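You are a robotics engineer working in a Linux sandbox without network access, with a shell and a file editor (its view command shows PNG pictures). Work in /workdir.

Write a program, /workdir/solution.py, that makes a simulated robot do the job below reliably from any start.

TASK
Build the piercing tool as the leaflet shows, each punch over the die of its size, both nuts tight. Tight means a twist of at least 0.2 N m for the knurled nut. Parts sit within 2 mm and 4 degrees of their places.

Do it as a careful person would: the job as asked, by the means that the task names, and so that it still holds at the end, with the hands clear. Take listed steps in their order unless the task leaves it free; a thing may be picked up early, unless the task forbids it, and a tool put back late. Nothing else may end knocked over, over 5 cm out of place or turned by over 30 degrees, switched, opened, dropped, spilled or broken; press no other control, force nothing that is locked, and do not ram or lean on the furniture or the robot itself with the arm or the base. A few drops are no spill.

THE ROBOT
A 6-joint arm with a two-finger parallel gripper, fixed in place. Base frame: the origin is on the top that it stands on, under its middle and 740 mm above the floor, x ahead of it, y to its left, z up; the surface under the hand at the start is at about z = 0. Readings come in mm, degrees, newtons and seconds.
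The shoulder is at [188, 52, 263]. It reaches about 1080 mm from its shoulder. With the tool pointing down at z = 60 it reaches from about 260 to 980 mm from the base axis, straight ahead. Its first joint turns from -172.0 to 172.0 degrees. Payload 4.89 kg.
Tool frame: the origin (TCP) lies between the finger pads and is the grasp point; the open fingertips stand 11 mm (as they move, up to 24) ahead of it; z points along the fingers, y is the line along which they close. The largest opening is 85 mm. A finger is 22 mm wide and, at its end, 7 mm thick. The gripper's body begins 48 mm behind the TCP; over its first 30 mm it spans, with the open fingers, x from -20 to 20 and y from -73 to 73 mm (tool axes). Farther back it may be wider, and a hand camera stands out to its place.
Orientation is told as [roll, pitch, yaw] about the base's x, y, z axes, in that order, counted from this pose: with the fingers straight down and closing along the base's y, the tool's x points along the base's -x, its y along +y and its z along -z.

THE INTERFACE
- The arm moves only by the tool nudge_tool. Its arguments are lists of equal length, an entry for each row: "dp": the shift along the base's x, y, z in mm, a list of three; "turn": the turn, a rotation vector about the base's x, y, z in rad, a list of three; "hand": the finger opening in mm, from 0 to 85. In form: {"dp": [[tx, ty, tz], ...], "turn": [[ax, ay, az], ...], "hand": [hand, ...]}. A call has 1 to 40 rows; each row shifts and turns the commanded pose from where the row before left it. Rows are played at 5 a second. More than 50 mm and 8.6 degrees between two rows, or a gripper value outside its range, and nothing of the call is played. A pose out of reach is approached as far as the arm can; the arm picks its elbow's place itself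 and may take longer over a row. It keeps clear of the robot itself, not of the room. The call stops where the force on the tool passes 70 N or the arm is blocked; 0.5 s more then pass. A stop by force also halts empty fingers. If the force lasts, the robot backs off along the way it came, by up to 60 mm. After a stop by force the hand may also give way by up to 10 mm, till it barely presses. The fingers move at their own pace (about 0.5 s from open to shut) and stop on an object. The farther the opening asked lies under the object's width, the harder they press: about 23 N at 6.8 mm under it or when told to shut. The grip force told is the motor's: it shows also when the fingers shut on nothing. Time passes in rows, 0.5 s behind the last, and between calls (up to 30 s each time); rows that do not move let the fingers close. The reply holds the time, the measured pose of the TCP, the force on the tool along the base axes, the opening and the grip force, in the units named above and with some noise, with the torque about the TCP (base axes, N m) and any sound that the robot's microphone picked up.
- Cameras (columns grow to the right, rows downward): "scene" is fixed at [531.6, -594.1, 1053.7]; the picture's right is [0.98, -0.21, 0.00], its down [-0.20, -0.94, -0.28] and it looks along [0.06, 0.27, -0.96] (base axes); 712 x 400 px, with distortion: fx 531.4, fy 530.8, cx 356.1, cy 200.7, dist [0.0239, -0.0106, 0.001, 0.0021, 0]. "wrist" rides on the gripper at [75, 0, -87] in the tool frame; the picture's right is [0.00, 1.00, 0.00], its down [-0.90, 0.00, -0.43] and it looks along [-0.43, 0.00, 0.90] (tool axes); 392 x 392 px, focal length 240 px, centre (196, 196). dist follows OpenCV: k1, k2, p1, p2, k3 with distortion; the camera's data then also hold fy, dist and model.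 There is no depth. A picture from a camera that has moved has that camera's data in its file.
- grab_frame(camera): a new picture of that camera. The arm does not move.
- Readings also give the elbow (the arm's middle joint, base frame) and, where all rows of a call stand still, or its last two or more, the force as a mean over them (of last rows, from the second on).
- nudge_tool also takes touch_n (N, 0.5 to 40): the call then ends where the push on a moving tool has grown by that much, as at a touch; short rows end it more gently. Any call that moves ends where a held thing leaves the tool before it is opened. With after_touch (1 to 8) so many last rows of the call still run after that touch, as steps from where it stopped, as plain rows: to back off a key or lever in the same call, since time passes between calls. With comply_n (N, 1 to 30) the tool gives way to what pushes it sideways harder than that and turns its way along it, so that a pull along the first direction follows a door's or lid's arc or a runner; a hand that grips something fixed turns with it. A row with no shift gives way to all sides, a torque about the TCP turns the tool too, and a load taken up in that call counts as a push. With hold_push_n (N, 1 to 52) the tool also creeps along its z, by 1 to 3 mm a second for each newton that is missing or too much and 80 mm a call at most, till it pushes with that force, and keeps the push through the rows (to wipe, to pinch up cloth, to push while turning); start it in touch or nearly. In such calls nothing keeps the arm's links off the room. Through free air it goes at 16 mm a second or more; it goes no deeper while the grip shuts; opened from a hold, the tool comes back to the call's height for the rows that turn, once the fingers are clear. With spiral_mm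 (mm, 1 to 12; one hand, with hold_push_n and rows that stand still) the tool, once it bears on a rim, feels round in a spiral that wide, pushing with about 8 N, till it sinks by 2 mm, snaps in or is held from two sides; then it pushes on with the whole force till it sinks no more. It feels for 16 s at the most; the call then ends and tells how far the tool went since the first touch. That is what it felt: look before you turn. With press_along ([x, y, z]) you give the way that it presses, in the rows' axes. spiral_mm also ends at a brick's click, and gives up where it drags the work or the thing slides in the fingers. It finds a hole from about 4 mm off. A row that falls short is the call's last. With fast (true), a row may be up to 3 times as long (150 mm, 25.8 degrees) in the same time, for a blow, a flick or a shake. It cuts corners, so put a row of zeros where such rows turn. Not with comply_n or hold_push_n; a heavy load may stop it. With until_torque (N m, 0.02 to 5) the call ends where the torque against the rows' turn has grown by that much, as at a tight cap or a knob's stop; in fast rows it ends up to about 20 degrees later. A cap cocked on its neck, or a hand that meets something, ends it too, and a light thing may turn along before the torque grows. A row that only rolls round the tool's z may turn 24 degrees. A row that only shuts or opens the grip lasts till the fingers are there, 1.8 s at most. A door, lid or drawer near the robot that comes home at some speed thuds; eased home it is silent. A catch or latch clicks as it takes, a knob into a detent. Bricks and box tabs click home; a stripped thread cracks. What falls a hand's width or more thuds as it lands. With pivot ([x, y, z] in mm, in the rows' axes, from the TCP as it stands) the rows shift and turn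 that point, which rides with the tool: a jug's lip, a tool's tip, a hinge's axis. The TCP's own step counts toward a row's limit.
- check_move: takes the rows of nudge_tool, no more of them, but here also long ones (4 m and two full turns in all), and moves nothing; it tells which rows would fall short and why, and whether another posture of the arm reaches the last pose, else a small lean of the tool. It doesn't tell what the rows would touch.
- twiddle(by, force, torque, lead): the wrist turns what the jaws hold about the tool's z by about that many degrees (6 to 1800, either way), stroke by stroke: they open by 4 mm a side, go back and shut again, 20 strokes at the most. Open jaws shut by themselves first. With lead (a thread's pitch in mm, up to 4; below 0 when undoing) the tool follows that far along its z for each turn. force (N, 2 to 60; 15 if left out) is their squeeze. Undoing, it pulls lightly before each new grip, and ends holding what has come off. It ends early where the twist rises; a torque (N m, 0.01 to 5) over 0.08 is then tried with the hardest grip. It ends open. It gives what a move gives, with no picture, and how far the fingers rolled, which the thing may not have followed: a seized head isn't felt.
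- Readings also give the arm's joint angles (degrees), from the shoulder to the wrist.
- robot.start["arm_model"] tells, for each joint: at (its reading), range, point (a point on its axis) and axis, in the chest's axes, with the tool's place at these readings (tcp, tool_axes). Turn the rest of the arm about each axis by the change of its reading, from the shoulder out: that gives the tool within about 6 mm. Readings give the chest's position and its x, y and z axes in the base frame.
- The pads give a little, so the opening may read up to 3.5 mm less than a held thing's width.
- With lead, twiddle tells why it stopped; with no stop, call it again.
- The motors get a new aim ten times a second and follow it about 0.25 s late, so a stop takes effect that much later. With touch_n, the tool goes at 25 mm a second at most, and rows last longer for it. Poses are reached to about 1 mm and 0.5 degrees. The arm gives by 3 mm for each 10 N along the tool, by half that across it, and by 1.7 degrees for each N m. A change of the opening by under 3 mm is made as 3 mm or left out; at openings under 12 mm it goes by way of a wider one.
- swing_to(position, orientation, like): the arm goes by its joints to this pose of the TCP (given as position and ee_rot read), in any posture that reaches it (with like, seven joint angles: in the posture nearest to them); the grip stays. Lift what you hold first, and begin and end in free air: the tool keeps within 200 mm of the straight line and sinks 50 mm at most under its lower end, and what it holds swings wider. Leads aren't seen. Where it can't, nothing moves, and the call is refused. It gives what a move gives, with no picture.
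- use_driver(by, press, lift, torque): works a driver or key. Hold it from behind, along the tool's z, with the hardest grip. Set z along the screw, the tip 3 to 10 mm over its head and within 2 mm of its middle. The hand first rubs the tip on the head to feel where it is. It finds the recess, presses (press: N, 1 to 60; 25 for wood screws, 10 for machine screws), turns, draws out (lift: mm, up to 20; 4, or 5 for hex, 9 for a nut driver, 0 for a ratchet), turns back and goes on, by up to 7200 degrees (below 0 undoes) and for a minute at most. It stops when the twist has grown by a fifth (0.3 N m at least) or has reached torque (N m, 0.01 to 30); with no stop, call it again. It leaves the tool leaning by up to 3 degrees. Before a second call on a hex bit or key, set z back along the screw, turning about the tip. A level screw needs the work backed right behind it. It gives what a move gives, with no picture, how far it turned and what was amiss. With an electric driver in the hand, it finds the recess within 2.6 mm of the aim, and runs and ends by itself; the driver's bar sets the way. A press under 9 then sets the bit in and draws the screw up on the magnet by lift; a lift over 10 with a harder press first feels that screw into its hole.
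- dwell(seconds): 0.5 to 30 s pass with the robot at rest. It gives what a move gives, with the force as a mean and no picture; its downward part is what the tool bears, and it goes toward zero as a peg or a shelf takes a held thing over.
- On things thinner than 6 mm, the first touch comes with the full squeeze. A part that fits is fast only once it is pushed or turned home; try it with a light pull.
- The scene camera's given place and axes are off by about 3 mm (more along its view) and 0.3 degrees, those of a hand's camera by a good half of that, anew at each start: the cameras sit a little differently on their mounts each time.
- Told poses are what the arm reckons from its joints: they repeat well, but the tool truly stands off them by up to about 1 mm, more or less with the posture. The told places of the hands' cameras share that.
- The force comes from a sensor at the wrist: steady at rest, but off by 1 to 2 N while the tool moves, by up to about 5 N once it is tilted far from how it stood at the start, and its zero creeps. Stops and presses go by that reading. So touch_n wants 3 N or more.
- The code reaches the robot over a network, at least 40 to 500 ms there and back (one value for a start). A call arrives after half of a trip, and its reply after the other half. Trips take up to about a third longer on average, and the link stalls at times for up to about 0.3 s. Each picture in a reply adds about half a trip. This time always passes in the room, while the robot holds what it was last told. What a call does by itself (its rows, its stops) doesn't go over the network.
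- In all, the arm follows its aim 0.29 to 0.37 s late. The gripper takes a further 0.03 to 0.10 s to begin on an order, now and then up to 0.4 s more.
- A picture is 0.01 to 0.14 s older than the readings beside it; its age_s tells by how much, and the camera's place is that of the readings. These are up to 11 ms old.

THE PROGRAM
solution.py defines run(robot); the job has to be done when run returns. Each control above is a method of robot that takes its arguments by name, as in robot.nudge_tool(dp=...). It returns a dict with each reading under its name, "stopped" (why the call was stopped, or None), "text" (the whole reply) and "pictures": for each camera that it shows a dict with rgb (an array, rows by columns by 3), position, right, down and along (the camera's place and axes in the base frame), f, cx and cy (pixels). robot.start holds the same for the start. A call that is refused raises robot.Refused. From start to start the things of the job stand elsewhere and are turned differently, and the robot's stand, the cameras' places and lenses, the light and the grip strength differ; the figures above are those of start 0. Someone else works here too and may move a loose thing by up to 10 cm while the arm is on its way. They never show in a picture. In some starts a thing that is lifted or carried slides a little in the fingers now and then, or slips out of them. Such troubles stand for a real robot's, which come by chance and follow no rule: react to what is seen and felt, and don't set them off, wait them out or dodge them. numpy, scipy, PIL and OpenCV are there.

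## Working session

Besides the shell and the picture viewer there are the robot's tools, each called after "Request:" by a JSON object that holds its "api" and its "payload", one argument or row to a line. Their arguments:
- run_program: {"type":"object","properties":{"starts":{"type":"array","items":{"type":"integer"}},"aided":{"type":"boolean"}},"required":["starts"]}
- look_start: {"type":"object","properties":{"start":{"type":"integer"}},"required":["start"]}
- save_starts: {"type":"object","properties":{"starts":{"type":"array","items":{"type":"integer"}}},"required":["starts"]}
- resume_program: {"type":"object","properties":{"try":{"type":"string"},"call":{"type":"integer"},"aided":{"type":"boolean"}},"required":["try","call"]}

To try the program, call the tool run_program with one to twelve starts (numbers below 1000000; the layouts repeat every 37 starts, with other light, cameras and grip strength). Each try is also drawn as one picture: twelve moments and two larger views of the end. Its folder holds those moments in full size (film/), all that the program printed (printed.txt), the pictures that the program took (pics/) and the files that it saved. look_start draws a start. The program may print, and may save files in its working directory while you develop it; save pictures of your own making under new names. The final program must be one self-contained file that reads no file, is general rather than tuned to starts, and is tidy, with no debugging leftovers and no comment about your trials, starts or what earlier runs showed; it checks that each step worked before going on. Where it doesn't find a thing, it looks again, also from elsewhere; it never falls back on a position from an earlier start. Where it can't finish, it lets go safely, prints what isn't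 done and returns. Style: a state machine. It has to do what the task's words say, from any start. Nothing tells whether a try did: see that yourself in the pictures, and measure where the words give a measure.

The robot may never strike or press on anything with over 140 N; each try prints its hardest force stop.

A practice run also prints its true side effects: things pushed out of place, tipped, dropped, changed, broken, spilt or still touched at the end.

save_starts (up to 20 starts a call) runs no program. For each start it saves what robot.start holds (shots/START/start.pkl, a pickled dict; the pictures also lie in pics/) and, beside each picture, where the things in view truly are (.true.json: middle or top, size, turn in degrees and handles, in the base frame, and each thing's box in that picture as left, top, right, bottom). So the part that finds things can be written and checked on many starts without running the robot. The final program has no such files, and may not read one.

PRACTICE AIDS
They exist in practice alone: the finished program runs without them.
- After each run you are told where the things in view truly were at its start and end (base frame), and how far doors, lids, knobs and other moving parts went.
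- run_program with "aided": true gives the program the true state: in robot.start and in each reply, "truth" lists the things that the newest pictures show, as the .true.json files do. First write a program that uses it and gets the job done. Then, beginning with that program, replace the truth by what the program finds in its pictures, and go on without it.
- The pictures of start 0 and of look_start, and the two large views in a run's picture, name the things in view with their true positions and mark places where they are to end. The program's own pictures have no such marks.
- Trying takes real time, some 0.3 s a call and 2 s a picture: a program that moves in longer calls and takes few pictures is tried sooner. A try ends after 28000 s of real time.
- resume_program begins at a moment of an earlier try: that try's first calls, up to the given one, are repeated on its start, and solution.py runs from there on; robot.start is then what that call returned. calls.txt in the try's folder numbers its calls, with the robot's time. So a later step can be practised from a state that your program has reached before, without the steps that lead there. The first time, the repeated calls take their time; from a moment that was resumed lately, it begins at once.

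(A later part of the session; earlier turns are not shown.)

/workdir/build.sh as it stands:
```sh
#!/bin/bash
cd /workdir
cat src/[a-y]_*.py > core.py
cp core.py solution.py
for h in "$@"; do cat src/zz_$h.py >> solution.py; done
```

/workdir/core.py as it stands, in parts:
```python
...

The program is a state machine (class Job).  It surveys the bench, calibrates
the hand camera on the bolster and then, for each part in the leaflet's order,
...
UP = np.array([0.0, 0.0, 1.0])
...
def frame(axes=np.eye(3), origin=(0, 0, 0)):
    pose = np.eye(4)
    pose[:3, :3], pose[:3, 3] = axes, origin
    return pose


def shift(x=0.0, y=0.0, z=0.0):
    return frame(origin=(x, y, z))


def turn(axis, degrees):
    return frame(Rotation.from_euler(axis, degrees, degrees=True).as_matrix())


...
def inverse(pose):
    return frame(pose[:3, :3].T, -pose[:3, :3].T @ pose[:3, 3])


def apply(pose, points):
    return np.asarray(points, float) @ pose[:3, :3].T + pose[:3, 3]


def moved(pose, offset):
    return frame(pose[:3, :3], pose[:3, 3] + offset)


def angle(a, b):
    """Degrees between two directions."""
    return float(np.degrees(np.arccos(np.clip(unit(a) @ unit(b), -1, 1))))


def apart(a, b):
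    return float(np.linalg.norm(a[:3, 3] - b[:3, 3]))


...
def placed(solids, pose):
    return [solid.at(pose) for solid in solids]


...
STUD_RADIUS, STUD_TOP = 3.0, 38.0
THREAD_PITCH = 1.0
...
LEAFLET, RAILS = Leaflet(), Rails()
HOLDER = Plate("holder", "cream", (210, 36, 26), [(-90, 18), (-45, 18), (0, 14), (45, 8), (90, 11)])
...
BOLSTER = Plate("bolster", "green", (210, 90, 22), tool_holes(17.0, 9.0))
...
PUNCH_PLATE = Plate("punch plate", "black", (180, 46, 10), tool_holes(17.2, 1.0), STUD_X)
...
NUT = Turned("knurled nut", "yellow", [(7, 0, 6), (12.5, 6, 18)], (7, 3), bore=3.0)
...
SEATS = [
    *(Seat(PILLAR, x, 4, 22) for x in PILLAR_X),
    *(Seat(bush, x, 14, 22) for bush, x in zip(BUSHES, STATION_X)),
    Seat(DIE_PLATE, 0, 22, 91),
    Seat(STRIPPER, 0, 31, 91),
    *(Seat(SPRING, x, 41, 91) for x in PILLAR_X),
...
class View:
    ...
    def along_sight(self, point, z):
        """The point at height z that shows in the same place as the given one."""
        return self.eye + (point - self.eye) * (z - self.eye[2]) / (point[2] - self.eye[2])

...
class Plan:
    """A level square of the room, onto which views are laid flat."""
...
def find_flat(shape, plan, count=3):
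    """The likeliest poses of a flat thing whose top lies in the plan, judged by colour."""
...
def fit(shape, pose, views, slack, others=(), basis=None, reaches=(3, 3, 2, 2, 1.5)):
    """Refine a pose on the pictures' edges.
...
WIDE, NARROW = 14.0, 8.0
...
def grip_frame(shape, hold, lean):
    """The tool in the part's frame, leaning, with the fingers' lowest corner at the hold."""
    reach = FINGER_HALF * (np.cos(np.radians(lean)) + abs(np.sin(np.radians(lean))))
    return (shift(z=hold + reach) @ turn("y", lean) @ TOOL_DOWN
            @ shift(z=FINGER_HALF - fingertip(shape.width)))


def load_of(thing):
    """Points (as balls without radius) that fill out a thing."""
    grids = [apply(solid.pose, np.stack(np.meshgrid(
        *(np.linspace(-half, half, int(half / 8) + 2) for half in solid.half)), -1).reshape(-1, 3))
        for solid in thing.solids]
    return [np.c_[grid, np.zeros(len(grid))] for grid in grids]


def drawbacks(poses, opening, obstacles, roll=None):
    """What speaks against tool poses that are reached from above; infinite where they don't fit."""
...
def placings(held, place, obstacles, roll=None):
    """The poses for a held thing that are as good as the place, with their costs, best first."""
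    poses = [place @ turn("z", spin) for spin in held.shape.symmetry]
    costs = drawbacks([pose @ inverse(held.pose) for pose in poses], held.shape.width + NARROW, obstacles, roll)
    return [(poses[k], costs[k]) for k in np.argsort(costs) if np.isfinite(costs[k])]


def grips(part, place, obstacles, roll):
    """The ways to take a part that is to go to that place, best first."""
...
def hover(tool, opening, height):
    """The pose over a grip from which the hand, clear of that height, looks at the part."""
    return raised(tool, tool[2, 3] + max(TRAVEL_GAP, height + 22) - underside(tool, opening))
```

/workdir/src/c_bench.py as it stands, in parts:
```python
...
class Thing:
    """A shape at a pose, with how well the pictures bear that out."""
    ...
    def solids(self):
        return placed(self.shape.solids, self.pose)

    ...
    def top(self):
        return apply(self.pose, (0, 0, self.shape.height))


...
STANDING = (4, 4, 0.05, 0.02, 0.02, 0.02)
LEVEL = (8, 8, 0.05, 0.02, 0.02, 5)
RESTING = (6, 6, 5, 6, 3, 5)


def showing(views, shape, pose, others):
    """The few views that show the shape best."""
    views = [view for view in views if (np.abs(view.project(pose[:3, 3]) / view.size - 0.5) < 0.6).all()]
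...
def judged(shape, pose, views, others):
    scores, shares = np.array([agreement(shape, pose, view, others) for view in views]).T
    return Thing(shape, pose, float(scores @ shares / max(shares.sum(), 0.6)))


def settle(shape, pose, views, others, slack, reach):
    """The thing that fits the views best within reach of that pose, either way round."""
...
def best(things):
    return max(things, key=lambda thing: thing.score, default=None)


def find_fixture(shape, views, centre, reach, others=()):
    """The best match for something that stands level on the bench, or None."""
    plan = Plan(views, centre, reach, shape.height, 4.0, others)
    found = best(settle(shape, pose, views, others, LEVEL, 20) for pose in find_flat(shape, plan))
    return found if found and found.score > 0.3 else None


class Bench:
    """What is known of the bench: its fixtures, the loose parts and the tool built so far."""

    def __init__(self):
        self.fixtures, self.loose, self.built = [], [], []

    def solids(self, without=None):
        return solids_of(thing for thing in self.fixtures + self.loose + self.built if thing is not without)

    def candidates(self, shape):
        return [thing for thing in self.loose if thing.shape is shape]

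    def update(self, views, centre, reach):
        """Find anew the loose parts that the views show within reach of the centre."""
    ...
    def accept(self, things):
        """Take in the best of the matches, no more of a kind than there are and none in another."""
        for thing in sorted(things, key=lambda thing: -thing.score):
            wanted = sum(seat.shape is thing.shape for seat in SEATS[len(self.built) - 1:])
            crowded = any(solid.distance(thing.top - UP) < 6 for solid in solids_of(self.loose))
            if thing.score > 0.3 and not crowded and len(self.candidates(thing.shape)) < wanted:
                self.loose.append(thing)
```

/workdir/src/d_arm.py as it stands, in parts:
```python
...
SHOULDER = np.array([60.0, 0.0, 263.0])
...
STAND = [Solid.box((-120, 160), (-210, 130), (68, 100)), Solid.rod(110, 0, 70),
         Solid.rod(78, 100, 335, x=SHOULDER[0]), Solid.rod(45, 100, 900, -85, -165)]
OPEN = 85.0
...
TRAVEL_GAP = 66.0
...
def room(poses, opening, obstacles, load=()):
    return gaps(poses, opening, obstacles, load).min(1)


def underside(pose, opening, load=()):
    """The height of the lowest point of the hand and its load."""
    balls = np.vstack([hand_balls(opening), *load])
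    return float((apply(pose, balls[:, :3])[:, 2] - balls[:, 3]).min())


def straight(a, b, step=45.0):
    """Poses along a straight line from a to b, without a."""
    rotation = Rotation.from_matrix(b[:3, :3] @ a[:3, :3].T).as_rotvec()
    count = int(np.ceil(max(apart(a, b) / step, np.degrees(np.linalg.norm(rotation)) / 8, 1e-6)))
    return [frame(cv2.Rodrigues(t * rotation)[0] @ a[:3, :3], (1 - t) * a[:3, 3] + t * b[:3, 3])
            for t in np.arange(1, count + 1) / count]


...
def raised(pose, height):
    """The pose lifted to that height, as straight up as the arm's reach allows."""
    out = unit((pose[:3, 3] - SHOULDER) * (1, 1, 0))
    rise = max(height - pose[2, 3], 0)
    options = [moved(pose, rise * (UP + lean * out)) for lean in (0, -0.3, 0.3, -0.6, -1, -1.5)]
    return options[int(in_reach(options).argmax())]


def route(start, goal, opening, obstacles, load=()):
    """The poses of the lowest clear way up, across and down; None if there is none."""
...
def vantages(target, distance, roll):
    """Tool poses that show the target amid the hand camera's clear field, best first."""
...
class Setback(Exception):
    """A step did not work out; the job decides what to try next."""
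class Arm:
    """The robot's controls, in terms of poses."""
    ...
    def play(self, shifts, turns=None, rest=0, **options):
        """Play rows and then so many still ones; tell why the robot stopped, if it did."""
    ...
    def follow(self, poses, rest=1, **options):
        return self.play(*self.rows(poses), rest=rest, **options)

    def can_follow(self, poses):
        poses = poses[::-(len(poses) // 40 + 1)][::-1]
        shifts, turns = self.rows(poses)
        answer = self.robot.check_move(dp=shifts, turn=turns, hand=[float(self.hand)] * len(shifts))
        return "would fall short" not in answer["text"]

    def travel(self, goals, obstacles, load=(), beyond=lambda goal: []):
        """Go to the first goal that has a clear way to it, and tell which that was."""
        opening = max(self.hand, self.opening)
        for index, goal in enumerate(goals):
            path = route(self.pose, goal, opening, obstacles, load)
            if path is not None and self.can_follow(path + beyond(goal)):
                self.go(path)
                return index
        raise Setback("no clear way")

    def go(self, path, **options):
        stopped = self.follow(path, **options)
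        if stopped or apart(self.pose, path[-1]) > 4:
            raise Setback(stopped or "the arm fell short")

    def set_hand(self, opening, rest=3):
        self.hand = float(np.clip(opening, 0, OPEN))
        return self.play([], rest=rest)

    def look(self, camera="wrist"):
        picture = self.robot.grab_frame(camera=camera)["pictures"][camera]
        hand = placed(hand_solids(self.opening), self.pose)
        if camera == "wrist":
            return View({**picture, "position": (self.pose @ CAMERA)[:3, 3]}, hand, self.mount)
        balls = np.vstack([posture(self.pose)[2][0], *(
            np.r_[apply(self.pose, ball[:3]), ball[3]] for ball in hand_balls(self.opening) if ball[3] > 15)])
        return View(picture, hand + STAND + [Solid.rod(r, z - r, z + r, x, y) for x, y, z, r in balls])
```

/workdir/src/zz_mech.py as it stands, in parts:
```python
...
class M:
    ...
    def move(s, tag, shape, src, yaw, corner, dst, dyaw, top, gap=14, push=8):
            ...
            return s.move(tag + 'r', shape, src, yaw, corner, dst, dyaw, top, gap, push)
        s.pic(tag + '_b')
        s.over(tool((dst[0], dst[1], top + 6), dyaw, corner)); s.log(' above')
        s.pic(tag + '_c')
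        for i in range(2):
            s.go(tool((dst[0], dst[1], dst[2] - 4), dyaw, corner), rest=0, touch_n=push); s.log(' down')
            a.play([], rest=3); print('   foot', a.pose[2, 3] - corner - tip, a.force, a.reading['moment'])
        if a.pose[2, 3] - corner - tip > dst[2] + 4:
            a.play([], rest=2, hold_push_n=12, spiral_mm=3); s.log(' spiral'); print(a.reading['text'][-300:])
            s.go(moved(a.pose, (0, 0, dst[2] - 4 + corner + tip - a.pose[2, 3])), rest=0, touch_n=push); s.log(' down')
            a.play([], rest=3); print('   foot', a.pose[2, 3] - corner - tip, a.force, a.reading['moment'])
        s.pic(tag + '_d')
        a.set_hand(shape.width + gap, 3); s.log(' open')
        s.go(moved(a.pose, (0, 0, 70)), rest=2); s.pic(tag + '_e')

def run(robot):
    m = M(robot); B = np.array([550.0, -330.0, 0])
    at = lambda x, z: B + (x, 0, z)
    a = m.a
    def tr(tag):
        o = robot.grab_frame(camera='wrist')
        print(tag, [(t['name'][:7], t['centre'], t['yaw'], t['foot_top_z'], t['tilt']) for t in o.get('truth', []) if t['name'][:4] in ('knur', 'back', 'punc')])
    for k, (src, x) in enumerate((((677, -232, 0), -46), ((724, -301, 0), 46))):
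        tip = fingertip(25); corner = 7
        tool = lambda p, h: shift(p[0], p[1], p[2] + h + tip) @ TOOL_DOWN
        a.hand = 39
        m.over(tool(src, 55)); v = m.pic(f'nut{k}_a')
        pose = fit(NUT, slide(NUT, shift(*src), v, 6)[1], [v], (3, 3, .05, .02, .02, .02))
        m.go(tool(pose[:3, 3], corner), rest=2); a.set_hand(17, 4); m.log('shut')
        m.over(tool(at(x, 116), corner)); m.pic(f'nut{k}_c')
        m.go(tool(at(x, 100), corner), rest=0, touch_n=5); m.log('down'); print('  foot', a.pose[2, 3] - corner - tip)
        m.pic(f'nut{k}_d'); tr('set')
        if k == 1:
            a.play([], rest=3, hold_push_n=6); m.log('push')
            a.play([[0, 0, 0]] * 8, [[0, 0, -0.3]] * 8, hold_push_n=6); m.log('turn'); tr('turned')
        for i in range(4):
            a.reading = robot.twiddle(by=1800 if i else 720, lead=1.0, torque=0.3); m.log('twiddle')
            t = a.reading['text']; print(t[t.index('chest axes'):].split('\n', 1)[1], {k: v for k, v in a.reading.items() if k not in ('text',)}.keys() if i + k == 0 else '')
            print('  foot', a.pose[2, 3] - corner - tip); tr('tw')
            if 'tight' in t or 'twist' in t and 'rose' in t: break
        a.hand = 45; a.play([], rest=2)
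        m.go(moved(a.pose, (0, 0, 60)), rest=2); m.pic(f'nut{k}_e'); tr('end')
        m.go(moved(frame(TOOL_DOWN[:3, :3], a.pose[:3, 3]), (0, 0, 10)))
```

```bash
cd /workdir && cat > src/f_job.py <<'EOF'


# ---------------------------------------------------------------- the job

SWEEP = [(x, y, 10) for k, x in enumerate((-300, -110, 80, 270, 450)) for y in (-150, 30, 190)[::1 if k % 2 else -1]]
HIGH = 290.0
AIM_GAP = 20.0
TIGHT = 0.3
RUN_DOWN = 1900.0
PATIENCE = 10


class Job:
    """The state machine: each state is a method that returns the next state."""

    def __init__(self, robot):
        self.arm, self.bench, self.refused = Arm(robot), Bench(), robot.Refused
        self.views = []
        self.part = self.grip = self.held = self.place = self.last_seen = None
        self.slack_nuts = []
        self.resume, self.setbacks = self.find_bolster, 0

    def run(self):
        state = self.find_bolster
        while state:
            try:
                state = state()
            except (Setback, self.refused) as setback:
                print(f"{state.__name__}: {setback}")
                self.setbacks += 1
                state = None if state == self.give_up else self.recover if self.setbacks < PATIENCE else self.give_up

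    def begin(self, state):
        """Go on to a new step, to which later setbacks return."""
        self.resume, self.setbacks = state, 0
        return state

    # What the states share

    @property
    def bolster(self):
        return self.bench.built[0]

    @property
    def seat(self):
        return SEATS[len(self.bench.built) - 1]

    @property
    def host(self):
        return next(thing for thing in self.bench.built if thing.shape is self.seat.host)

    def seat_pose(self):
        x, y, _ = apply(self.host.pose, (self.seat.x, 0, self.host.shape.height))
        return frame(self.bolster.pose[:3, :3], (x, y, self.bolster.pose[2, 3] + self.seat.z))

    def look_at(self, target, distance, floor=TRAVEL_GAP, roll=None):
        """A picture of the target, taken with the empty hand above the floor; None if out of reach."""
        arm, obstacles = self.arm, self.bench.solids()
        arm.hand = OPEN
        poses = vantages(np.array(target, float), distance, arm.roll if roll is None else roll)
        poses = [pose for pose in poses[room(poses, OPEN, obstacles) > 14] if underside(pose, OPEN) > floor]
        return None if arm.travel(poses[:8], obstacles) is None else arm.look()

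    def gripping(self, shape):
        return self.arm.reading["grip_force"] > 5 and -4 < self.arm.opening - shape.width < 2.5

    def foot(self):
        """The height of the held part's foot."""
        return (self.arm.pose @ self.held.pose)[2, 3]

    def lift(self, height):
        self.arm.go(straight(self.arm.pose, moved(self.arm.pose, height * UP), 30), rest=0)

    def carry(self, places, rise):
        """Take the held part to that much above the first place that can be reached."""
        tools = [place @ inverse(self.held.pose) for place in places]
        index = self.arm.travel([moved(tool, rise * UP) for tool in tools], self.bench.solids(),
                                load_of(self.held), tools)
        if index is None:
            raise Setback(f"no clear way with the {self.held.shape.name}")
        self.place = places[index]

    def lower(self, depth, push):
        """Lower the held part till it bears on something, at most that far below its place."""
        goal = moved(self.place @ inverse(self.held.pose), -depth * UP)
        self.arm.follow(straight(self.arm.pose, goal), rest=0, touch_n=push)
        if not self.gripping(self.held.shape):
            raise Setback(f"the {self.held.shape.name} left the hand")
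        return self.foot() - self.place[2, 3]

    def let_go(self):
        """Open the hand and draw it up to where it can look at the part."""
        arm, part = self.arm, Thing(self.held.shape, self.arm.pose @ self.held.pose)
        self.held, self.last_seen = None, part.pose[:3, 3]
        arm.set_hand(part.shape.width + NARROW)
        self.lift(30)
        arm.hand = part.shape.width + 24
        arm.go(straight(arm.pose, hover(arm.pose, arm.hand, part.top[2] + 15)))

    # Getting to know the bench

    def find_bolster(self):
        arm = self.arm
        self.bench = Bench()
        arm.go(straight(arm.pose, raised(arm.pose, HIGH + 45)))
        scene = arm.look("scene")
        centre = scene.along_sight(scene.eye + scene.camera[:3, 2], 0)
        targets = [pose[:3, 3] for pose in find_flat(BOLSTER, Plan([scene], centre, 700, BOLSTER.height, 4.0))]
        targets += [apply(turn("z", bearing), (600, 0, 0)) for bearing in range(-120, 121, 30)]
        for target in targets:
            view = self.look_at(target, 430, HIGH)
            bolster = view and find_fixture(BOLSTER, [view], target, 250)
            if bolster:
                self.bench.built, self.views = [bolster], [scene, view]
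                return self.find_leaflet
        raise Setback("the bolster is not to be seen")

    def find_leaflet(self):
        behind = apply(self.bolster.pose, (0, 300, 0))
        for x in (0, -160, 160):
            self.views += filter(None, [self.look_at(apply(self.bolster.pose, (x, 230, 0)), 500, HIGH)])
            guesses = [find_fixture(LEAFLET, [view], behind, 400, self.bolster.solids) for view in self.views]
            leaflet = best(settle(LEAFLET, guess.pose, self.views[1:], (), LEVEL, 10) for guess in guesses if guess)
            if leaflet and leaflet.score > 0.55:
                break
        self.bench.fixtures = [leaflet] if leaflet else []
        return self.calibrate

    def calibrate(self):
        rolls = np.linspace(140, -140, 5) * np.sign(self.arm.roll)
        views = [self.look_at(self.bolster.top, distance, 100, roll)
                 for distance, roll in zip((220, 270, 220, 270, 220), rolls)]
        self.views = [view for view in views if view]
        if len(self.views) < 3:
            raise Setback("too few views of the bolster")
        guess = settle(BOLSTER, self.bolster.pose, self.views, (), LEVEL, 6)
        self.bolster.pose, self.arm.mount = calibrate(self.views, guess.pose)
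        if judged(BOLSTER, self.bolster.pose, self.views, ()).score < 0.55:
            raise Setback("the views of the bolster do not agree")
        return self.survey

    def survey(self):
        bench, middle = self.bench, apply(self.bolster.pose, (70, 30, 0))
        self.views += filter(None, (self.look_at(apply(self.bolster.pose, spot), 290, 110) for spot in SWEEP))
        for shape in (HOLDER, RAILS):
            bench.fixtures += filter(None, [find_fixture(shape, self.views, middle, 560, bench.solids())])
        bench.update(self.views, middle, 560)
        return self.next_part

    # Fetching a part

    def next_part(self):
        self.last_seen = None
        if len(self.bench.built) > len(SEATS):
            return self.begin(self.tighten)
        return self.begin(self.approach)

    def approach(self):
        arm, bench = self.arm, self.bench
        parts = bench.candidates(self.seat.shape)
        if not parts:
            return self.search
        options = [(grip, part) for part in parts
                   for grip in grips(part, self.seat_pose(), bench.solids(part), arm.roll)[:40]]
        for grip, part in sorted(options, key=lambda option: option[0].cost):
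            arm.hand = grip.opening
            if arm.travel([hover(grip.tool, grip.opening, part.top[2])], bench.solids(), (), [grip.tool]) is not None:
                self.part, self.grip, self.last_seen = part, grip, part.pose[:3, 3]
                return self.sight
        raise Setback(f"the {self.seat.shape.name} is out of reach")

    def sight(self):
        """Look at the part from over it, and set the grip by what is seen."""
        bench, shape = self.bench, self.part.shape
        bench.update([self.arm.look()], self.last_seen, 70)
        in_part = inverse(self.part.pose) @ self.grip.tool
        for part in bench.candidates(shape):
            for tool in (part.pose @ turn("z", spin) @ in_part for spin in shape.symmetry):
                near = apart(tool, self.grip.tool) < 10 and angle(tool[:3, 0], self.grip.tool[:3, 0]) < 7
                if near and np.isfinite(drawbacks(tool, self.grip.opening, bench.solids())[0]):
                    self.part, self.grip.tool = part, tool
                    return self.pick
        raise Setback(f"the {shape.name} is not as it was")

    def search(self):
        """Look for the part round where it was last seen, and then all over the bench."""
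        nearby = [] if self.last_seen is None else [
            self.last_seen * (1, 1, 0) + step for step in ((0, 0, 10), (90, 0, 10), (0, 90, 10), (-90, 0, 10), (0, -90, 10))]
        for target in nearby + [apply(self.bolster.pose, spot) for spot in SWEEP]:
            view = self.look_at(target, 270 + 15 * self.setbacks, 110)
            if view:
                self.bench.update([view], target, 160)
            if self.bench.candidates(self.seat.shape):
                return self.approach
        raise Setback(f"the {self.seat.shape.name} is not to be seen")

    def pick(self):
        arm, shape, tool = self.arm, self.part.shape, self.grip.tool
        near = moved(tool, 30 * UP)
        arm.go([*straight(arm.pose, near), *straight(near, tool)], touch_n=6)
        arm.set_hand(shape.width - 12, rest=4)
        if not self.gripping(shape):
            raise Setback(f"the fingers missed the {shape.name}")
        off = apply(inverse(tool), arm.pose[:3, 3]) * (1, 0, 1)
        self.held = Thing(shape, moved(inverse(tool) @ self.part.pose, -off))
        self.bench.loose.remove(self.part)
        self.lift(30)
        return self.aim if self.grip.direct else self.stage

    def stage(self):
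        """Stand the part on a bare spot, where it can be taken with a better grip."""
        obstacles, here = self.bench.solids(), self.arm.pose[:3, 3]
        spots = apply(self.bolster.pose, [(x, y, 0) for x in range(-200, 340, 20) for y in range(-150, 170, 20)])
        free = np.min([solid.distance(spots + 10 * UP) for solid in obstacles + STAND], 0)
        far = np.linalg.norm((spots - SHOULDER)[:, :2], axis=1)
        merit = np.minimum(free, 70 + self.held.shape.width) - 0.3 * np.maximum(np.abs(far - 600) - 170, 0) - 0.02 * np.linalg.norm(spots - here, axis=1)
        places = [place for spot in spots[np.argsort(-merit)[:8]]
                  for place, _ in placings(self.held, frame(self.bolster.pose[:3, :3], spot), obstacles, self.arm.roll)[:2]]
        self.carry(places, TRAVEL_GAP)
        view = self.arm.look()
        self.held = in_hand(self.held, self.arm.pose, view)
        if abs(self.lower(4, 3)) > 4:
            raise Setback("the spot is not bare")
        self.bench.loose.append(Thing(self.held.shape, self.place if isinstance(self.held.shape, Plate) else shift(*self.place[:3, 3])))
        self.let_go()
        return self.approach

    # Seating it

    def aim(self):
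        """Hold the part over its seat and see how both of them lie."""
        arm, seat, host = self.arm, self.seat, self.host
        places = [place for place, _ in placings(self.held, self.seat_pose(), self.bench.solids(), arm.roll)]
        if not places:
            return self.stage
        self.carry(places, seat.mouth + AIM_GAP - seat.z)
        view = arm.look()
        self.held = in_hand(self.held, arm.pose, view)
        in_seat = inverse(self.seat_pose()) @ self.place
        others = self.bench.solids(host) + placed(self.held.solids, arm.pose)
        found = judged(host.shape, fit(host.shape, host.pose, [view], SETTLED, others), [view], others)
        self.found = found
        host.pose = found.pose
        self.place = self.seat_pose() @ in_seat
        return self.insert

    def insert(self):
        arm, seat = self.arm, self.seat
        above = moved(self.place @ inverse(self.held.pose), (seat.mouth + 5 - seat.z) * UP)
        arm.go(straight(arm.pose, above), rest=2)
        short = self.lower(4, 8)
        if short > 2.5:
            down = (-UP).tolist()
            arm.play([], rest=2, hold_push_n=10, spiral_mm=3, press_along=down)
            self.place = moved(self.place, ((arm.pose @ self.held.pose)[:3, 3] - self.place[:3, 3]) * (1, 1, 0))
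            short = self.lower(4, 10)
        if short > 2.5:
            raise Setback(f"the {seat.shape.name} does not go home")
        return self.run_down if seat.shape is NUT else self.release

    def release(self):
        self.let_go()
        return self.check

    def check(self):
        seat = self.seat
        view = self.arm.look()
        pose = self.place
        seen = judged(seat.shape, fit(seat.shape, pose, [view], SEATED, self.bench.solids()), [view], self.bench.solids())
        self.found = seen
        self.bench.built.append(Thing(seat.shape, self.seat_pose() if seat.shape is not NUT else moved(self.seat_pose(), -5.8 * UP)))
        return self.next_part

    # The nuts

    def screw(self, degrees):
        """Turn the nut between the fingers by up to so much; tell how far, and whether it is tight."""
        turned = 0.0
        while degrees - turned > 20:
            reading = self.arm.twiddle(min(degrees - turned, 1800), THREAD_PITCH, TIGHT)
            turned += max(reading["fingers rolled"], 20)
            if reading["stopped"]:
                if "torque" not in reading["stopped"]:
                    raise Setback(reading["stopped"])
                return turned, True
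        return turned, False

    def run_down(self):
        """Screw the nut nearly home; tightened alone, it would tip the backing plate."""
        turned, _ = self.screw(RUN_DOWN)
        self.place = moved(self.place, -turned / 360 * THREAD_PITCH * UP)
        self.slack_nuts.append(len(self.bench.built))
        return self.release

    def tighten(self):
        """Tighten the nuts by turns, till neither gives any more."""
        arm, bench = self.arm, self.bench
        nut = bench.built[self.slack_nuts[-1]]
        tools = np.array([nut.pose @ turn("z", spin) @ grip_frame(NUT, NUT.holds[0], 0) for spin in NUT.spins])
        arm.hand = NUT.width + WIDE
        tools = tools[np.argsort(drawbacks(tools, arm.hand, bench.solids(), arm.roll))]
        index = arm.travel([hover(tool, arm.hand, nut.top[2]) for tool in tools], bench.solids(), (), tools)
        if index is None:
            raise Setback("no clear way to the nut")
        seen = settle(NUT, nut.pose, [arm.look()], bench.solids(nut), STANDING, 3)
        self.found = seen
        tool = moved(tools[index], seen.pose[:3, 3] - nut.pose[:3, 3])
        arm.go(straight(arm.pose, tool), touch_n=6)
        turned, tight = self.screw(1800)
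        self.lift(40)
        if not tight:
            raise Setback("the nut does not get tight")
        index = self.slack_nuts.pop()
        if turned > 60 and not self.slack_nuts:
            self.slack_nuts = [k for k, thing in enumerate(bench.built) if thing.shape is NUT and k != index]
        return self.tighten if self.slack_nuts else self.finish

    # Ending, well or not

    def recover(self):
        """Get the hand clear of the work, and take up the step again."""
        arm = self.arm
        arm.play([], rest=4)
        if self.held and self.gripping(self.held.shape):
            arm.go(straight(arm.pose, hover(arm.pose, arm.hand, 100)))
            return self.aim
        if self.held:
            self.held, self.last_seen = None, arm.pose[:3, 3]
        if self.bench.built and arm.reading["grip_force"] > 5:
            arm.set_hand(arm.opening + NARROW)
        arm.go(straight(arm.pose, hover(arm.pose, arm.hand, 0)))
        return self.resume

    def finish(self):
        self.arm.go(straight(self.arm.pose, raised(self.arm.pose, HIGH)))
        print("The piercing tool is built and both nuts are tight.")

    def give_up(self):
        left = [seat.shape.name for seat in SEATS[max(len(self.bench.built) - 1, 0):]]
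        print("Not done:", ", ".join(left + ["tightening the nuts"]))
        self.arm.go(straight(self.arm.pose, raised(self.arm.pose, HIGH)))


def run(robot):
    Job(robot).run()
EOF
python3 - <<'EOF'
p='src/d_arm.py'; s=open(p).read()
old=s[s.index("    def travel("):s.index("    def go(self")]
new='''    def travel(self, goals, obstacles, load=(), beyond=None):
        """Go to the first goal with a clear way to it and a pose in reach beyond; tell which, or None."""
        opening = max(self.hand, self.opening)
        for index, goal in enumerate(goals):
            path = route(self.pose, goal, opening, obstacles, load)
            if path is not None and self.can_follow(path + ([] if beyond is None else [beyond[index]])):
                self.go(path)
                return index
        return None

'''
s=s.replace(old,new)
s=s.replace('''    def look(self, camera''','''    def twiddle(self, degrees, lead, torque):
        self.reading = self.robot.twiddle(by=float(degrees), lead=lead, torque=torque)
        self.hand = self.opening
        return self.reading

    def look(self, camera''')
open(p,'w').write(s)
p='src/c_bench.py'; s=open(p).read()
s=s.replace('''RESTING = (6, 6, 5, 6, 3, 5)
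''','''RESTING = (6, 6, 5, 6, 3, 5)
SETTLED = (1.0, 1.0, 0.1, 0.05, 0.05, 0.4)
SEATED = (2, 2, 3, 2, 2, 1)
GRIPPED = (1.0, 0.4, 2.0, 0.2, 3, 0.2)
''')
s=s.replace('''class Bench:''','''def in_hand(held, tool, view):
    """The held thing anew, in the tool's frame, as the view shows it."""
    pose = fit(held.shape, tool @ held.pose, [view], GRIPPED, basis=tool)
    return Thing(held.shape, inverse(tool) @ pose, judged(held.shape, pose, [view], ()).score)


class Bench:''')
s=s.replace('''            if thing.score > 0.3 and not crowded and len(self.candidates(thing.shape)) < wanted:
''','''            spare = len(self.candidates(thing.shape)) >= wanted
            if thing.score > (0.55 if spare else 0.3) and not crowded:
''')
open(p,'w').write(s)
EOF
cat > src/zz_dev.py <<'EOF'


import pickle, time, sys, traceback
np.set_printoptions(precision=1, suppress=True, linewidth=200)
class Tap:
    def __init__(s, robot):
        s.r = robot; s.start = robot.start; s.Refused = robot.Refused; s.last = robot.start; s.log = []; s.tag = ''; s.n = 0; s.f = open('trace.txt', 'w'); s.job = None
    def say(s, *a):
        print(*a, file=s.f, flush=True)
    def __getattr__(s, name):
        def call(**k):
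            s.n += 1
            o = getattr(s.r, name)(**k)
            if name == 'grab_frame':
                j = s.job; T = lambda t: t and (t.shape.name, t.pose.copy(), t.score)
                s.log.append(dict(n=s.n, tag=s.tag, cam=k['camera'], pic=o['pictures'][k['camera']], truth=o.get('truth'), mount=j.arm.mount.copy(),
                    state={a: b for a, b in s.last.items() if a not in ('pictures', 'text', 'truth')}, held=T(j.held), place=j.place, part=T(j.part),
                    loose=[T(t) for t in j.bench.loose], built=[T(t) for t in j.bench.built], fixtures=[T(t) for t in j.bench.fixtures]))
            elif name != 'check_move':
                s.last = o
                extra = {a: b for a, b in k.items() if a not in ('dp', 'turn', 'hand')}
                heard = [l for l in o['text'].split('\n') if l.startswith('heard')]
                if o['stopped'] or extra or heard:
                    s.say(f"      #{s.n} {name[:5]} {extra} pos {o['position']} F {o['ft_force']} o {o['opening']} g {o['grip_force']} {o.get('fingers rolled', '')} | {(o['stopped'] or '')[:110]} {heard or ''}")
                if 'spiral_mm' in k: s.say('        ', o['text'][o['text'].index('chest axes'):].split('\n', 1)[-1][:300].replace('\n', ' ; '))
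            elif 'would fall short' in o['text']: s.say('      check', o['text'][:160].replace('\n', ' '))
            return o
        return call

def true_of(tap, thing, pose):
    T = [t for t in (tap.log[-1]['truth'] or []) if t['name'] == thing.shape.name]
    if not T: return ''
    h = STUD_TOP if thing.shape is PUNCH_PLATE else thing.shape.height
    mid = apply(pose, (0, 0, h / 2))
    t = min(T, key=lambda t: np.linalg.norm(mid - t['centre']))
    return f"err {mid - t['centre']} tilt {angle(pose[:3, 2], UP):.1f}/{t['tilt']}"

STATES = 'find_bolster find_leaflet calibrate survey next_part approach sight search pick stage aim insert release check run_down tighten recover finish give_up'.split()
def wrap(name):
    f = getattr(Job, name)
    def g(self):
        tap = self.arm.robot; tap.tag = name; n0 = tap.n; before = self.held
        try:
            nxt = f(self)
        except Exception as e:
            tap.say(f"  !! {name} #{n0}-{tap.n} t={tap.last['clock']}: {e}"); raise
        info = ''
        if name == 'next_part': tap.say(f"== {len(self.bench.built)} {self.seat.shape.name if len(self.bench.built) <= 16 else ''} #{tap.n} t={tap.last['clock']}"); return nxt
        if name == 'find_leaflet': info = [(t.pose[:2, 3], round(t.score, 2)) for t in self.bench.fixtures]
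        if name == 'calibrate': info = (self.bolster.pose[:3, 3], self.arm.mount[:3, 3])
        if name == 'survey': info = (len(self.bench.fixtures), len(self.bench.loose), ' '.join(f'{t.score:.2f}' for t in self.bench.loose))
        if name == 'sight': info = f"{self.part.pose[:3, 3]} {self.part.score:.2f} {true_of(tap, self.part, self.part.pose)} lean {angle(self.grip.tool[:3, 2], -UP):.0f} cost {self.grip.cost:.1f}"
        if name == 'aim' and self.held and tap.log[-1]['tag'] == 'aim':
            d = inverse(before.pose) @ self.held.pose
            info = f"held {self.held.score:.2f} d {self.held.pose[:3, 3] - before.pose[:3, 3]} {angle(d[:3, 2], UP):.1f} {true_of(tap, self.held, self.arm.pose @ self.held.pose)} | host {self.found.score:.2f} {self.found.pose[:3, 3]}"
        if name == 'insert': info = f"short {self.foot() - self.place[2, 3]:.1f}"
        if name in ('check', 'tighten'): info = f"{self.found.score:.2f} d {self.found.pose[:3, 3] - self.place[:3, 3]} {true_of(tap, self.found, self.found.pose)}"
        if info or name not in ('approach', 'pick', 'release'): tap.say(f"  {name} #{n0}-{tap.n}", info)
        return nxt
    g.__name__ = name; setattr(Job, name, g)
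for _n in STATES:
    if hasattr(Job, _n): wrap(_n)

def run(robot):
    t0 = time.time(); tap = Tap(robot); tap.job = Job(tap)
    try: tap.job.run()
    except Exception: traceback.print_exc(); tap.say(traceback.format_exc())
    tap.say('real', round(time.time() - t0), 'cpu', round(time.process_time()), 'sim', tap.last['clock'])
    pickle.dump(tap.log, open('log.pkl', 'wb'))
EOF
./build.sh dev && python3 -c "import solution"
```

```text
(no output)
```

Request:
{"api": "run_program", "payload": {
  "starts": [0,9,20],
  "aided": true
}}

```text
start 0: the program ran to its end; ended at 279 s after 196 calls; force stops 0; side effects: none; picture: runs/014_start0/film.png
truly, at the start (base frame, mm): guide pillar middle [750.0, -240.0, 48.0], turned 0.0 degrees; guide pillar middle [795.0, -240.0, 48.0], turned 0.0 degrees; small die bush middle [926.0, -433.0, 9.0], turned -23.0 degrees; medium die bush middle [771.0, -297.0, 9.0], turned -175.0 degrees; large die bush middle [906.0, -186.0, 9.0], turned -30.0 degrees; die plate middle [270.0, -298.0, 15.0], turned 0.0 degrees; stripper plate middle [272.0, -445.0, 15.0], turned 3.0 degrees; die spring middle [701.0, -448.0, 15.0], turned 85.0 degrees; die spring middle [606.0, -140.0, 15.0], turned -159.0 degrees; punch plate middle [270.0, -224.0, 29.0], turned 0.0 degrees; small punch middle [885.0, -240.0, 31.0], turned 0.0 degrees; medium punch middle [660.0, -498.0, 27.0], turned -105.0 degrees; large punch middle [816.0, -395.0, 27.0], turned -152.0 degrees; backing plate middle [503.0, -465.0, 5.0], turned -121.0 degrees; knurled nut middle [677.0, -232.0, 9.0], turned 14.0 degrees; knurled nut middle [724.0, -301.0, 9.0], turned -60.0 degrees
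truly, at the end (base frame, mm): guide pillar middle [622.0, -330.0, 48.0], turned -15.0 degrees; guide pillar middle [478.0, -330.0, 48.0], turned -31.0 degrees; small die bush middle [526.0, -330.0, 23.0], turned 98.0 degrees; medium die bush middle [548.0, -330.0, 23.0], turned -129.0 degrees; large die bush middle [896.0, -163.0, 10.0], turned 25.0 degrees; die plate middle [270.0, -298.0, 15.0], turned 0.0 degrees; stripper plate middle [272.0, -445.0, 15.0], turned 3.0 degrees; die spring middle [701.0, -448.0, 15.0], turned 85.0 degrees; die spring middle [606.0, -140.0, 15.0], turned -159.0 degrees; punch plate middle [270.0, -224.0, 29.0], turned 0.0 degrees; small punch middle [885.0, -240.0, 31.0], turned 0.0 degrees; medium punch middle [660.0, -498.0, 27.0], turned -105.0 degrees; large punch middle [816.0, -395.0, 27.0], turned -152.0 degrees; backing plate middle [503.0, -465.0, 5.0], turned -121.0 degrees; knurled nut middle [677.0, -232.0, 9.0], turned 14.0 degrees; knurled nut middle [724.0, -301.0, 9.0], turned -60.0 degrees
pick: stopped in row 1: the held thing left the tool; the commanded pose is now the measured one
sight: the large die bush is not as it was
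pick: stopped in row 3: the force on the tool changed by as much as was asked; the commanded pose now lies on the row's line, as far along as the tool got
pick: the fingers missed the large die bush
pick: the fingers missed the large die bush
recover: the arm fell short
pick: stopped in row 3: the force on the tool changed by as much as was asked; the commanded pose now lies on the row's line, as far along as the tool got
pick: stopped in row 3: the force on the tool changed by as much as was asked; the commanded pose now lies on the row's line, as far along as the tool got
pick: the fingers missed the large die bush
recover: the arm fell short
Not done: large die bush, die plate, stripper plate, die spring, die spring, punch plate, small punch, medium punch, large punch, backing plate, knurled nut, knurled nut, tightening the nuts

start 9: the program ran to its end; ended at 339 s after 189 calls; force stops 0; side effects: none; picture: runs/014_start9/film.png
truly, at the start (base frame, mm): guide pillar middle [750.0, -240.0, 48.0], turned 0.0 degrees; guide pillar middle [795.0, -240.0, 48.0], turned 0.0 degrees; small die bush middle [882.0, -464.0, 9.0], turned 109.0 degrees; medium die bush middle [821.0, -106.0, 9.0], turned 11.0 degrees; large die bush middle [996.0, -208.0, 9.0], turned -78.0 degrees; die plate middle [273.0, -309.0, 15.0], turned 2.0 degrees; stripper plate middle [270.0, -446.0, 15.0], turned 0.0 degrees; die spring middle [526.0, -453.0, 15.0], turned -103.0 degrees; die spring middle [924.0, -398.0, 15.0], turned 151.0 degrees; punch plate middle [270.0, -224.0, 29.0], turned 0.0 degrees; small punch middle [885.0, -240.0, 31.0], turned 0.0 degrees; medium punch middle [598.0, -194.0, 27.0], turned -127.0 degrees; large punch middle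 [544.0, -133.0, 27.0], turned 62.0 degrees; backing plate middle [270.0, -372.0, 15.0], turned 0.0 degrees; knurled nut middle [788.0, -427.0, 9.0], turned 172.0 degrees; knurled nut middle [765.0, -360.0, 9.0], turned -101.0 degrees
truly, at the end (base frame, mm): guide pillar middle [622.0, -331.0, 48.0], turned -15.0 degrees; guide pillar middle [478.0, -331.0, 48.0], turned -30.0 degrees; small die bush middle [526.0, -331.0, 23.0], turned 109.0 degrees; medium die bush middle [821.0, -106.0, 9.0], turned 11.0 degrees; large die bush middle [996.0, -208.0, 9.0], turned -78.0 degrees; die plate middle [273.0, -309.0, 15.0], turned 2.0 degrees; stripper plate middle [270.0, -446.0, 15.0], turned 0.0 degrees; die spring middle [526.0, -453.0, 15.0], turned -103.0 degrees; die spring middle [924.0, -398.0, 15.0], turned 151.0 degrees; punch plate middle [270.0, -224.0, 29.0], turned 0.0 degrees; small punch middle [885.0, -240.0, 31.0], turned 0.0 degrees; medium punch middle [598.0, -194.0, 27.0], turned -127.0 degrees; large punch middle [511.0, -181.0, 8.0], turned -176.0 degrees; backing plate middle [270.0, -372.0, 15.0], turned 0.0 degrees; knurled nut middle [788.0, -427.0, 9.0], turned 172.0 degrees; knurled nut middle [765.0, -360.0, 9.0], turned -101.0 degrees
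release: the arm fell short
pick: the fingers missed the small die bush
pick: the fingers missed the small die bush
pick: the fingers missed the small die bush
pick: the fingers missed the small die bush
pick: the fingers missed the small die bush
pick: the fingers missed the small die bush
pick: the fingers missed the small die bush
pick: the fingers missed the small die bush
pick: the fingers missed the small die bush
Not done: small die bush, medium die bush, large die bush, die plate, stripper plate, die spring, die spring, punch plate, small punch, medium punch, large punch, backing plate, knurled nut, knurled nut, tightening the nuts

start 20: the program ran to its end; ended at 667 s after 392 calls; force stops 0; side effects: none; picture: runs/014_start20/film.png
truly, at the start (base frame, mm): guide pillar middle [750.0, -240.0, 48.0], turned 0.0 degrees; guide pillar middle [795.0, -240.0, 48.0], turned 0.0 degrees; small die bush middle [586.0, -230.0, 9.0], turned 179.0 degrees; medium die bush middle [717.0, -406.0, 9.0], turned 45.0 degrees; large die bush middle [728.0, -325.0, 9.0], turned -178.0 degrees; die plate middle [270.0, -298.0, 15.0], turned 0.0 degrees; stripper plate middle [269.0, -443.0, 15.0], turned 1.0 degrees; die spring middle [929.0, -387.0, 15.0], turned -40.0 degrees; die spring middle [533.0, -207.0, 15.0], turned -65.0 degrees; punch plate middle [402.0, -234.0, 25.0], turned -179.0 degrees; small punch middle [885.0, -240.0, 31.0], turned 0.0 degrees; medium punch middle [733.0, -478.0, 27.0], turned 31.0 degrees; large punch middle [857.0, -501.0, 27.0], turned 8.0 degrees; backing plate middle [270.0, -372.0, 15.0], turned 0.0 degrees; knurled nut middle [669.0, -426.0, 9.0], turned -171.0 degrees; knurled nut middle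 [950.0, -71.0, 9.0], turned 167.0 degrees
truly, at the end (base frame, mm): guide pillar middle [620.0, -330.0, 48.0], turned -11.0 degrees; guide pillar middle [476.0, -330.0, 48.0], turned -34.0 degrees; die plate middle [550.0, -330.0, 27.0], turned 0.0 degrees; stripper plate middle [549.0, -330.0, 36.0], turned 0.0 degrees; die spring middle [620.0, -330.0, 56.0], turned -55.0 degrees; die spring middle [476.0, -330.0, 56.0], turned -79.0 degrees; punch plate middle [547.0, -330.0, 90.0], turned 0.0 degrees; small punch middle [524.0, -330.0, 63.0], turned -31.0 degrees; medium punch middle [546.0, -330.0, 63.0], turned 46.0 degrees; large punch middle [770.0, -359.0, 8.0], turned -96.0 degrees; backing plate middle [270.0, -372.0, 15.0], turned 0.0 degrees; knurled nut middle [669.0, -426.0, 9.0], turned -171.0 degrees; knurled nut middle [950.0, -71.0, 9.0], turned 167.0 degrees; tool bolster middle [550.0, -330.0, 11.0], turned 0.0 degrees; piercing tool leaflet middle [530.0, -45.0, 133.0], turned 6.0 degrees
insert: the large punch does not go home
insert: the arm fell short
stage: the spot is not bare
sight: the large punch is not as it was
sight: the large punch is not as it was
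sight: the large punch is not as it was
sight: the large punch is not as it was
sight: the large punch is not as it was
sight: the large punch is not as it was
sight: the large punch is not as it was
Not done: large punch, backing plate, knurled nut, knurled nut, tightening the nuts
```

```bash
cd /workdir; for s in 0 9; do echo "--- $s"; cut -c1-230 runs/014_start$s/trace.txt | head -48; done
```

```text
--- 0
  find_bolster #0-5 
  find_leaflet #5-8 [(array([ 645., -108.]), 0.72)]
  calibrate #8-23 (array([ 549.8, -330.7,    0.1]), array([-0.1,  0.7,  2.2]))
      check would fall short: row 7, 8, 9, 10, 11 (row 7: the arm would meet the robot's body; short by 4.0 mm and 0.0 degrees; no clear posture reaches the last pose from 
      check would fall short: row 8, 9, 10 (row 8: the arm would meet the robot's body; short by 22.0 mm and 5.0 degrees; no clear posture reaches the last pose from here; 
  survey #23-70 (3, 16, '0.89 0.83 0.79 0.76 0.64 0.63 0.56 0.71 0.70 0.69 0.68 0.67 0.66 0.65 0.64 0.59')
== 1 guide pillar #70 t=68.7
  sight #72-73 [ 794.6 -240.8    4. ] 0.72 err [-0.4 -0.8 -0.5] tilt 0.0/0 lean 0 cost 0.0
      #74 nudge {'touch_n': 6} pos [794.3, -240.4, 88.0] F [-0.2, 0.4, 1.0] o 30.0 g 0.1  |  
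  aim #76-79 held 0.72 d [ 0.  -0.  -0.4] 0.1 err [-0.4 -0.4  0.9] tilt 0.4/1 | host 0.92 [ 549.6 -330.8    0.1]
      #81 nudge {'touch_n': 8} pos [477.7, -330.7, 88.0] F [0.0, 0.4, 1.4] o 16.0 g 22.2  | stopped in row 1: the force on the tool changed by as much as was asked; the commanded pose now lies on the ro 
  insert #79-81 short 0.1
  check #84-85 0.73 d [-0.   0.2 -0.4] err [-0.7 -0.7 -0.8] tilt 0.4/0
== 2 guide pillar #85 t=100.1
  sight #87-88 [ 749.8 -240.4    4. ] 0.70 err [-0.2 -0.4 -0.5] tilt 0.0/0 lean 0 cost 0.0
      #89 nudge {'touch_n': 6} pos [749.7, -241.3, 89.1] F [-0.5, 0.4, 0.5] o 30.0 g 0.1  |  
  aim #91-94 held 0.75 d [-0.1  0.1 -0.4] 0.1 err [-0.7 -0.8  0.5] tilt 0.2/0 | host 0.58 [ 550.  -330.6    0.1]
      #96 nudge {'touch_n': 8} pos [622.2, -330.7, 89.2] F [-1.2, -0.1, 1.0] o 15.5 g 22.8  | stopped in row 1: the force on the tool changed by as much as was asked; the commanded pose now lies on the ro 
  insert #94-96 short 0.1
  check #99-100 0.69 d [ 0.   0.  -0.5] err [-0.3 -0.6 -0.9] tilt 0.5/0
== 3 small die bush #100 t=121.1
  sight #102-103 [ 926.3 -433.2   -0. ] 0.66 err [ 0.3 -0.2 -0.5] tilt 0.0/0 lean 20 cost 4.4
      #104 nudge {'touch_n': 6} pos [921.4, -433.5, 37.1] F [-2.0, 0.8, 1.0] o 28.0 g 0.0  |  
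  aim #106-109 held 0.58 d [-0.6 -0.1  0.5] 0.6 err [-0.4 -1.2 -0.9] tilt 0.7/0 | host 0.67 [ 549.9 -330.8    0.1]
      #111 nudge {'touch_n': 8} pos [528.7, -335.2, 57.0] F [0.9, 0.8, 0.5] o 14.0 g 22.9  | stopped in row 1: the force on the tool changed by as much as was asked; the commanded pose now lies on the ro 
      #112 nudge {'hold_push_n': 10, 'spiral_mm': 3, 'press_along': [-0.0, -0.0, -1.0]} pos [527.9, -335.1, 50.5] F [1.9, 1.5, 1.9] o 14.0 g 23.1  | stopped in row 2: it sank and bears again, or is held from two sides; the command
         stopped in row 2: it sank and bears again, or is held from two sides; the commanded pose is now the measured one
      #113 nudge {'touch_n': 10} pos [528.3, -335.1, 50.3] F [0.6, 2.4, 8.9] o 14.0 g 23.2  |  
  insert #109-113 short -1.4
  check #116-117 0.84 d [-0.1 -0.1  0.2] err [-0.4 -0.8 -0.2] tilt 0.1/0
== 4 medium die bush #117 t=154.1
  sight #119-120 [ 770.9 -298.1   -0. ] 0.59 err [-0.1 -1.1 -0.5] tilt 0.0/0 lean 0 cost 1.8
      #121 nudge {'touch_n': 6} pos [771.2, -298.3, 34.1] F [-0.5, 0.0, 0.8] o 30.8 g 0.0  |  
  aim #123-126 held 0.66 d [-1.7 -0.1  1.6] 0.2 err [ 1.9 -1.  -1.8] tilt 0.1/1 | host 0.66 [ 550.2 -330.8    0. ]
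      #128 nudge {'touch_n': 8} pos [547.6, -330.4, 47.7] F [0.1, 0.5, 1.4] o 16.8 g 23.1  | stopped in row 1: the force on the tool changed by as much as was asked; the commanded pose now lies on the ro 
  insert #126-128 short -2.0
  check #131-132 0.87 d [ 1.5 -0.  -4.1] err [ 2.  -0.8 -4.6] tilt 1.8/0
== 5 large die bush #132 t=177.4
  sight #134-135 [ 906.  -186.6   -0. ] 0.50 err [-0.  -0.6 -0.5] tilt 0.0/0 lean 0 cost 1.7
      #136 nudge {'touch_n': 6} pos [905.3, -186.7, 33.9] F [-0.3, 0.2, 0.3] o 34.5 g 0.1  |  
      #138 nudge {} pos [905.6, -186.8, 63.8] F [-0.1, 0.3, -0.3] o 7.2 g 0.0  | stopped in row 1: the held thing left the tool; the commanded pose is now the measured one 
  !! pick #135-138 t=189.6: stopped in row 1: the held thing left the tool; the commanded pose is now the measured one
  recover #138-140 
  search #140-143 
  !! sight #145-146 t=197.6: the large die bush is not as it was
  recover #146-148 
  search #148-151 
  sight #153-154 [ 946.6 -226.    -0. ] 0.31 err [ 50.6 -63.   -1.5] tilt 0.0/90 lean 20 cost 7.4
--- 9
  find_bolster #0-5 
  find_leaflet #5-8 [(array([522.5, -92.6]), 0.64)]
  calibrate #8-23 (array([ 549.8, -330.6,    0.1]), array([-0.6,  0.5,  4.7]))
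      check would fall short: row 8, 9, 10, 11 (row 8: the arm would meet the robot's body; short by 30.0 mm and 6.0 degrees; no clear posture reaches the last pose from he
      check would fall short: row 8, 9, 10 (row 8: the arm would meet the robot's body; short by 21.0 mm and 5.0 degrees; no clear posture reaches the last pose from here; 
  survey #23-70 (2, 16, '0.80 0.79 0.76 0.69 0.57 0.57 0.54 0.71 0.69 0.67 0.66 0.65 0.65 0.63 0.60 0.58')
== 1 guide pillar #70 t=87.3
  sight #72-73 [ 794.3 -240.3    4. ] 0.66 err [-0.7 -0.3 -0.5] tilt 0.0/0 lean 0 cost 0.0
      #74 nudge {'touch_n': 6} pos [794.2, -240.0, 88.6] F [0.9, 0.8, 0.4] o 30.0 g 0.0  |  
  aim #76-79 held 0.64 d [ 0.2 -0.6 -0.1] 0.1 err [ 0.1  0.1 -0.7] tilt 0.3/1 | host 0.91 [ 549.8 -330.3    0.1]
      #81 nudge {'touch_n': 8} pos [477.5, -330.6, 88.7] F [0.4, 0.8, -0.2] o 15.5 g 42.5  | stopped in row 1: the force on the tool changed by as much as was asked; the commanded pose now lies on the ro 
  insert #79-81 short -0.1
  check #84-85 0.65 d [ 0.2  0.7 -0.1] err [-0.   0.2 -0.5] tilt 0.3/0
== 2 guide pillar #85 t=128.1
  sight #87-88 [ 749.7 -240.4    4. ] 0.65 err [-0.3 -0.4 -0.5] tilt 0.0/0 lean 0 cost 0.0
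      #89 nudge {'touch_n': 6} pos [750.1, -240.5, 88.9] F [0.3, 0.5, -0.5] o 30.0 g 0.0  |  
  aim #91-94 held 0.69 d [-0.  -0.6 -0.1] 0.1 err [-0.5 -0.3  0.3] tilt 0.0/0 | host 0.52 [ 550.1 -330.4    0.1]
      #96 nudge {'touch_n': 8} pos [622.8, -331.0, 89.0] F [0.8, 1.1, 0.2] o 15.5 g 42.7  | stopped in row 1: the force on the tool changed by as much as was asked; the commanded pose now lies on the ro 
  insert #94-96 short 0.0
  check #99-100 0.64 d [ 0.1 -0.1 -0.1] err [-0.  -0.4 -0.4] tilt 0.4/0
== 3 small die bush #100 t=152.2
  sight #102-103 [ 882.1 -464.5   -0. ] 0.62 err [ 0.1 -0.5 -0.5] tilt 0.0/0 lean 10 cost 4.0
      #104 nudge {'touch_n': 6} pos [879.5, -464.6, 35.9] F [0.4, -0.3, -0.5] o 28.1 g 0.1  |  
  aim #106-109 held 0.56 d [-1.  -0.5  0.2] 1.5 err [-0.7  0.2 -0.5] tilt 1.5/0 | host 0.80 [ 550.1 -330.2    0. ]
      #111 nudge {'touch_n': 8} pos [523.3, -329.8, 55.7] F [-1.4, 1.5, -0.2] o 13.5 g 42.6  | stopped in row 1: the force on the tool changed by as much as was asked; the commanded pose now lies on the ro 
      #112 nudge {'hold_push_n': 10, 'spiral_mm': 3, 'press_along': [-0.0, -0.0, -1.0]} pos [522.2, -330.6, 48.8] F [-5.7, -2.6, 7.9] o 13.5 g 42.9  |  
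         chest axes: [[1.0, 0.0, 0.0001], [0.0, 1.0, -0.0001], [-0.0001, 0.0001, 1.0]]
      #113 nudge {'touch_n': 10} pos [523.0, -331.1, 49.0] F [-6.8, -1.0, 12.9] o 13.5 g 42.3  |  
  insert #109-113 short -1.2
  !! release #113-115 t=196.1: the arm fell short
  recover #115-117 
  search #117-126 
  sight #129-130 [ 545.8 -113.     0. ] 0.31 err [ 19.8 218.  -14.5] tilt 0.0/0 lean 0 cost 4.9
      #131 nudge {'touch_n': 6} pos [545.4, -113.2, 34.2] F [0.7, 0.9, 0.6] o 27.7 g 0.0  |  
  !! pick #130-132 t=231.3: the fingers missed the small die bush
  recover #132-134 
  sight #136-137 [ 545.8 -113.     0. ] 0.31 err [ 19.8 218.  -14.5] tilt 0.0/0 lean 0 cost 2.4
      #138 nudge {'touch_n': 6} pos [545.8, -113.5, 34.2] F [1.2, 0.4, 0.0] o 28.4 g 0.1  |  
  !! pick #137-139 t=244.6: the fingers missed the small die bush
  recover #139-141 
  sight #143-144 [ 545.8 -113.     0. ] 0.31 err [ 19.8 218.  -14.5] tilt 0.0/0 lean 0 cost 2.4
      #145 nudge {'touch_n': 6} pos [545.9, -113.2, 34.4] F [0.7, 0.8, 0.3] o 28.1 g 0.0  |  
  !! pick #144-146 t=257.7: the fingers missed the small die bush
  recover #146-148 
  sight #150-151 [ 545.8 -113.     0. ] 0.31 err [ 19.8 218.  -14.5] tilt 0.0/0 lean 0 cost 2.5
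      #152 nudge {'touch_n': 6} pos [545.4, -112.5, 33.7] F [1.0, 0.4, 0.3] o 27.7 g 0.1  |  
  !! pick #151-153 t=270.7: the fingers missed the small die bush
  recover #153-155 
```

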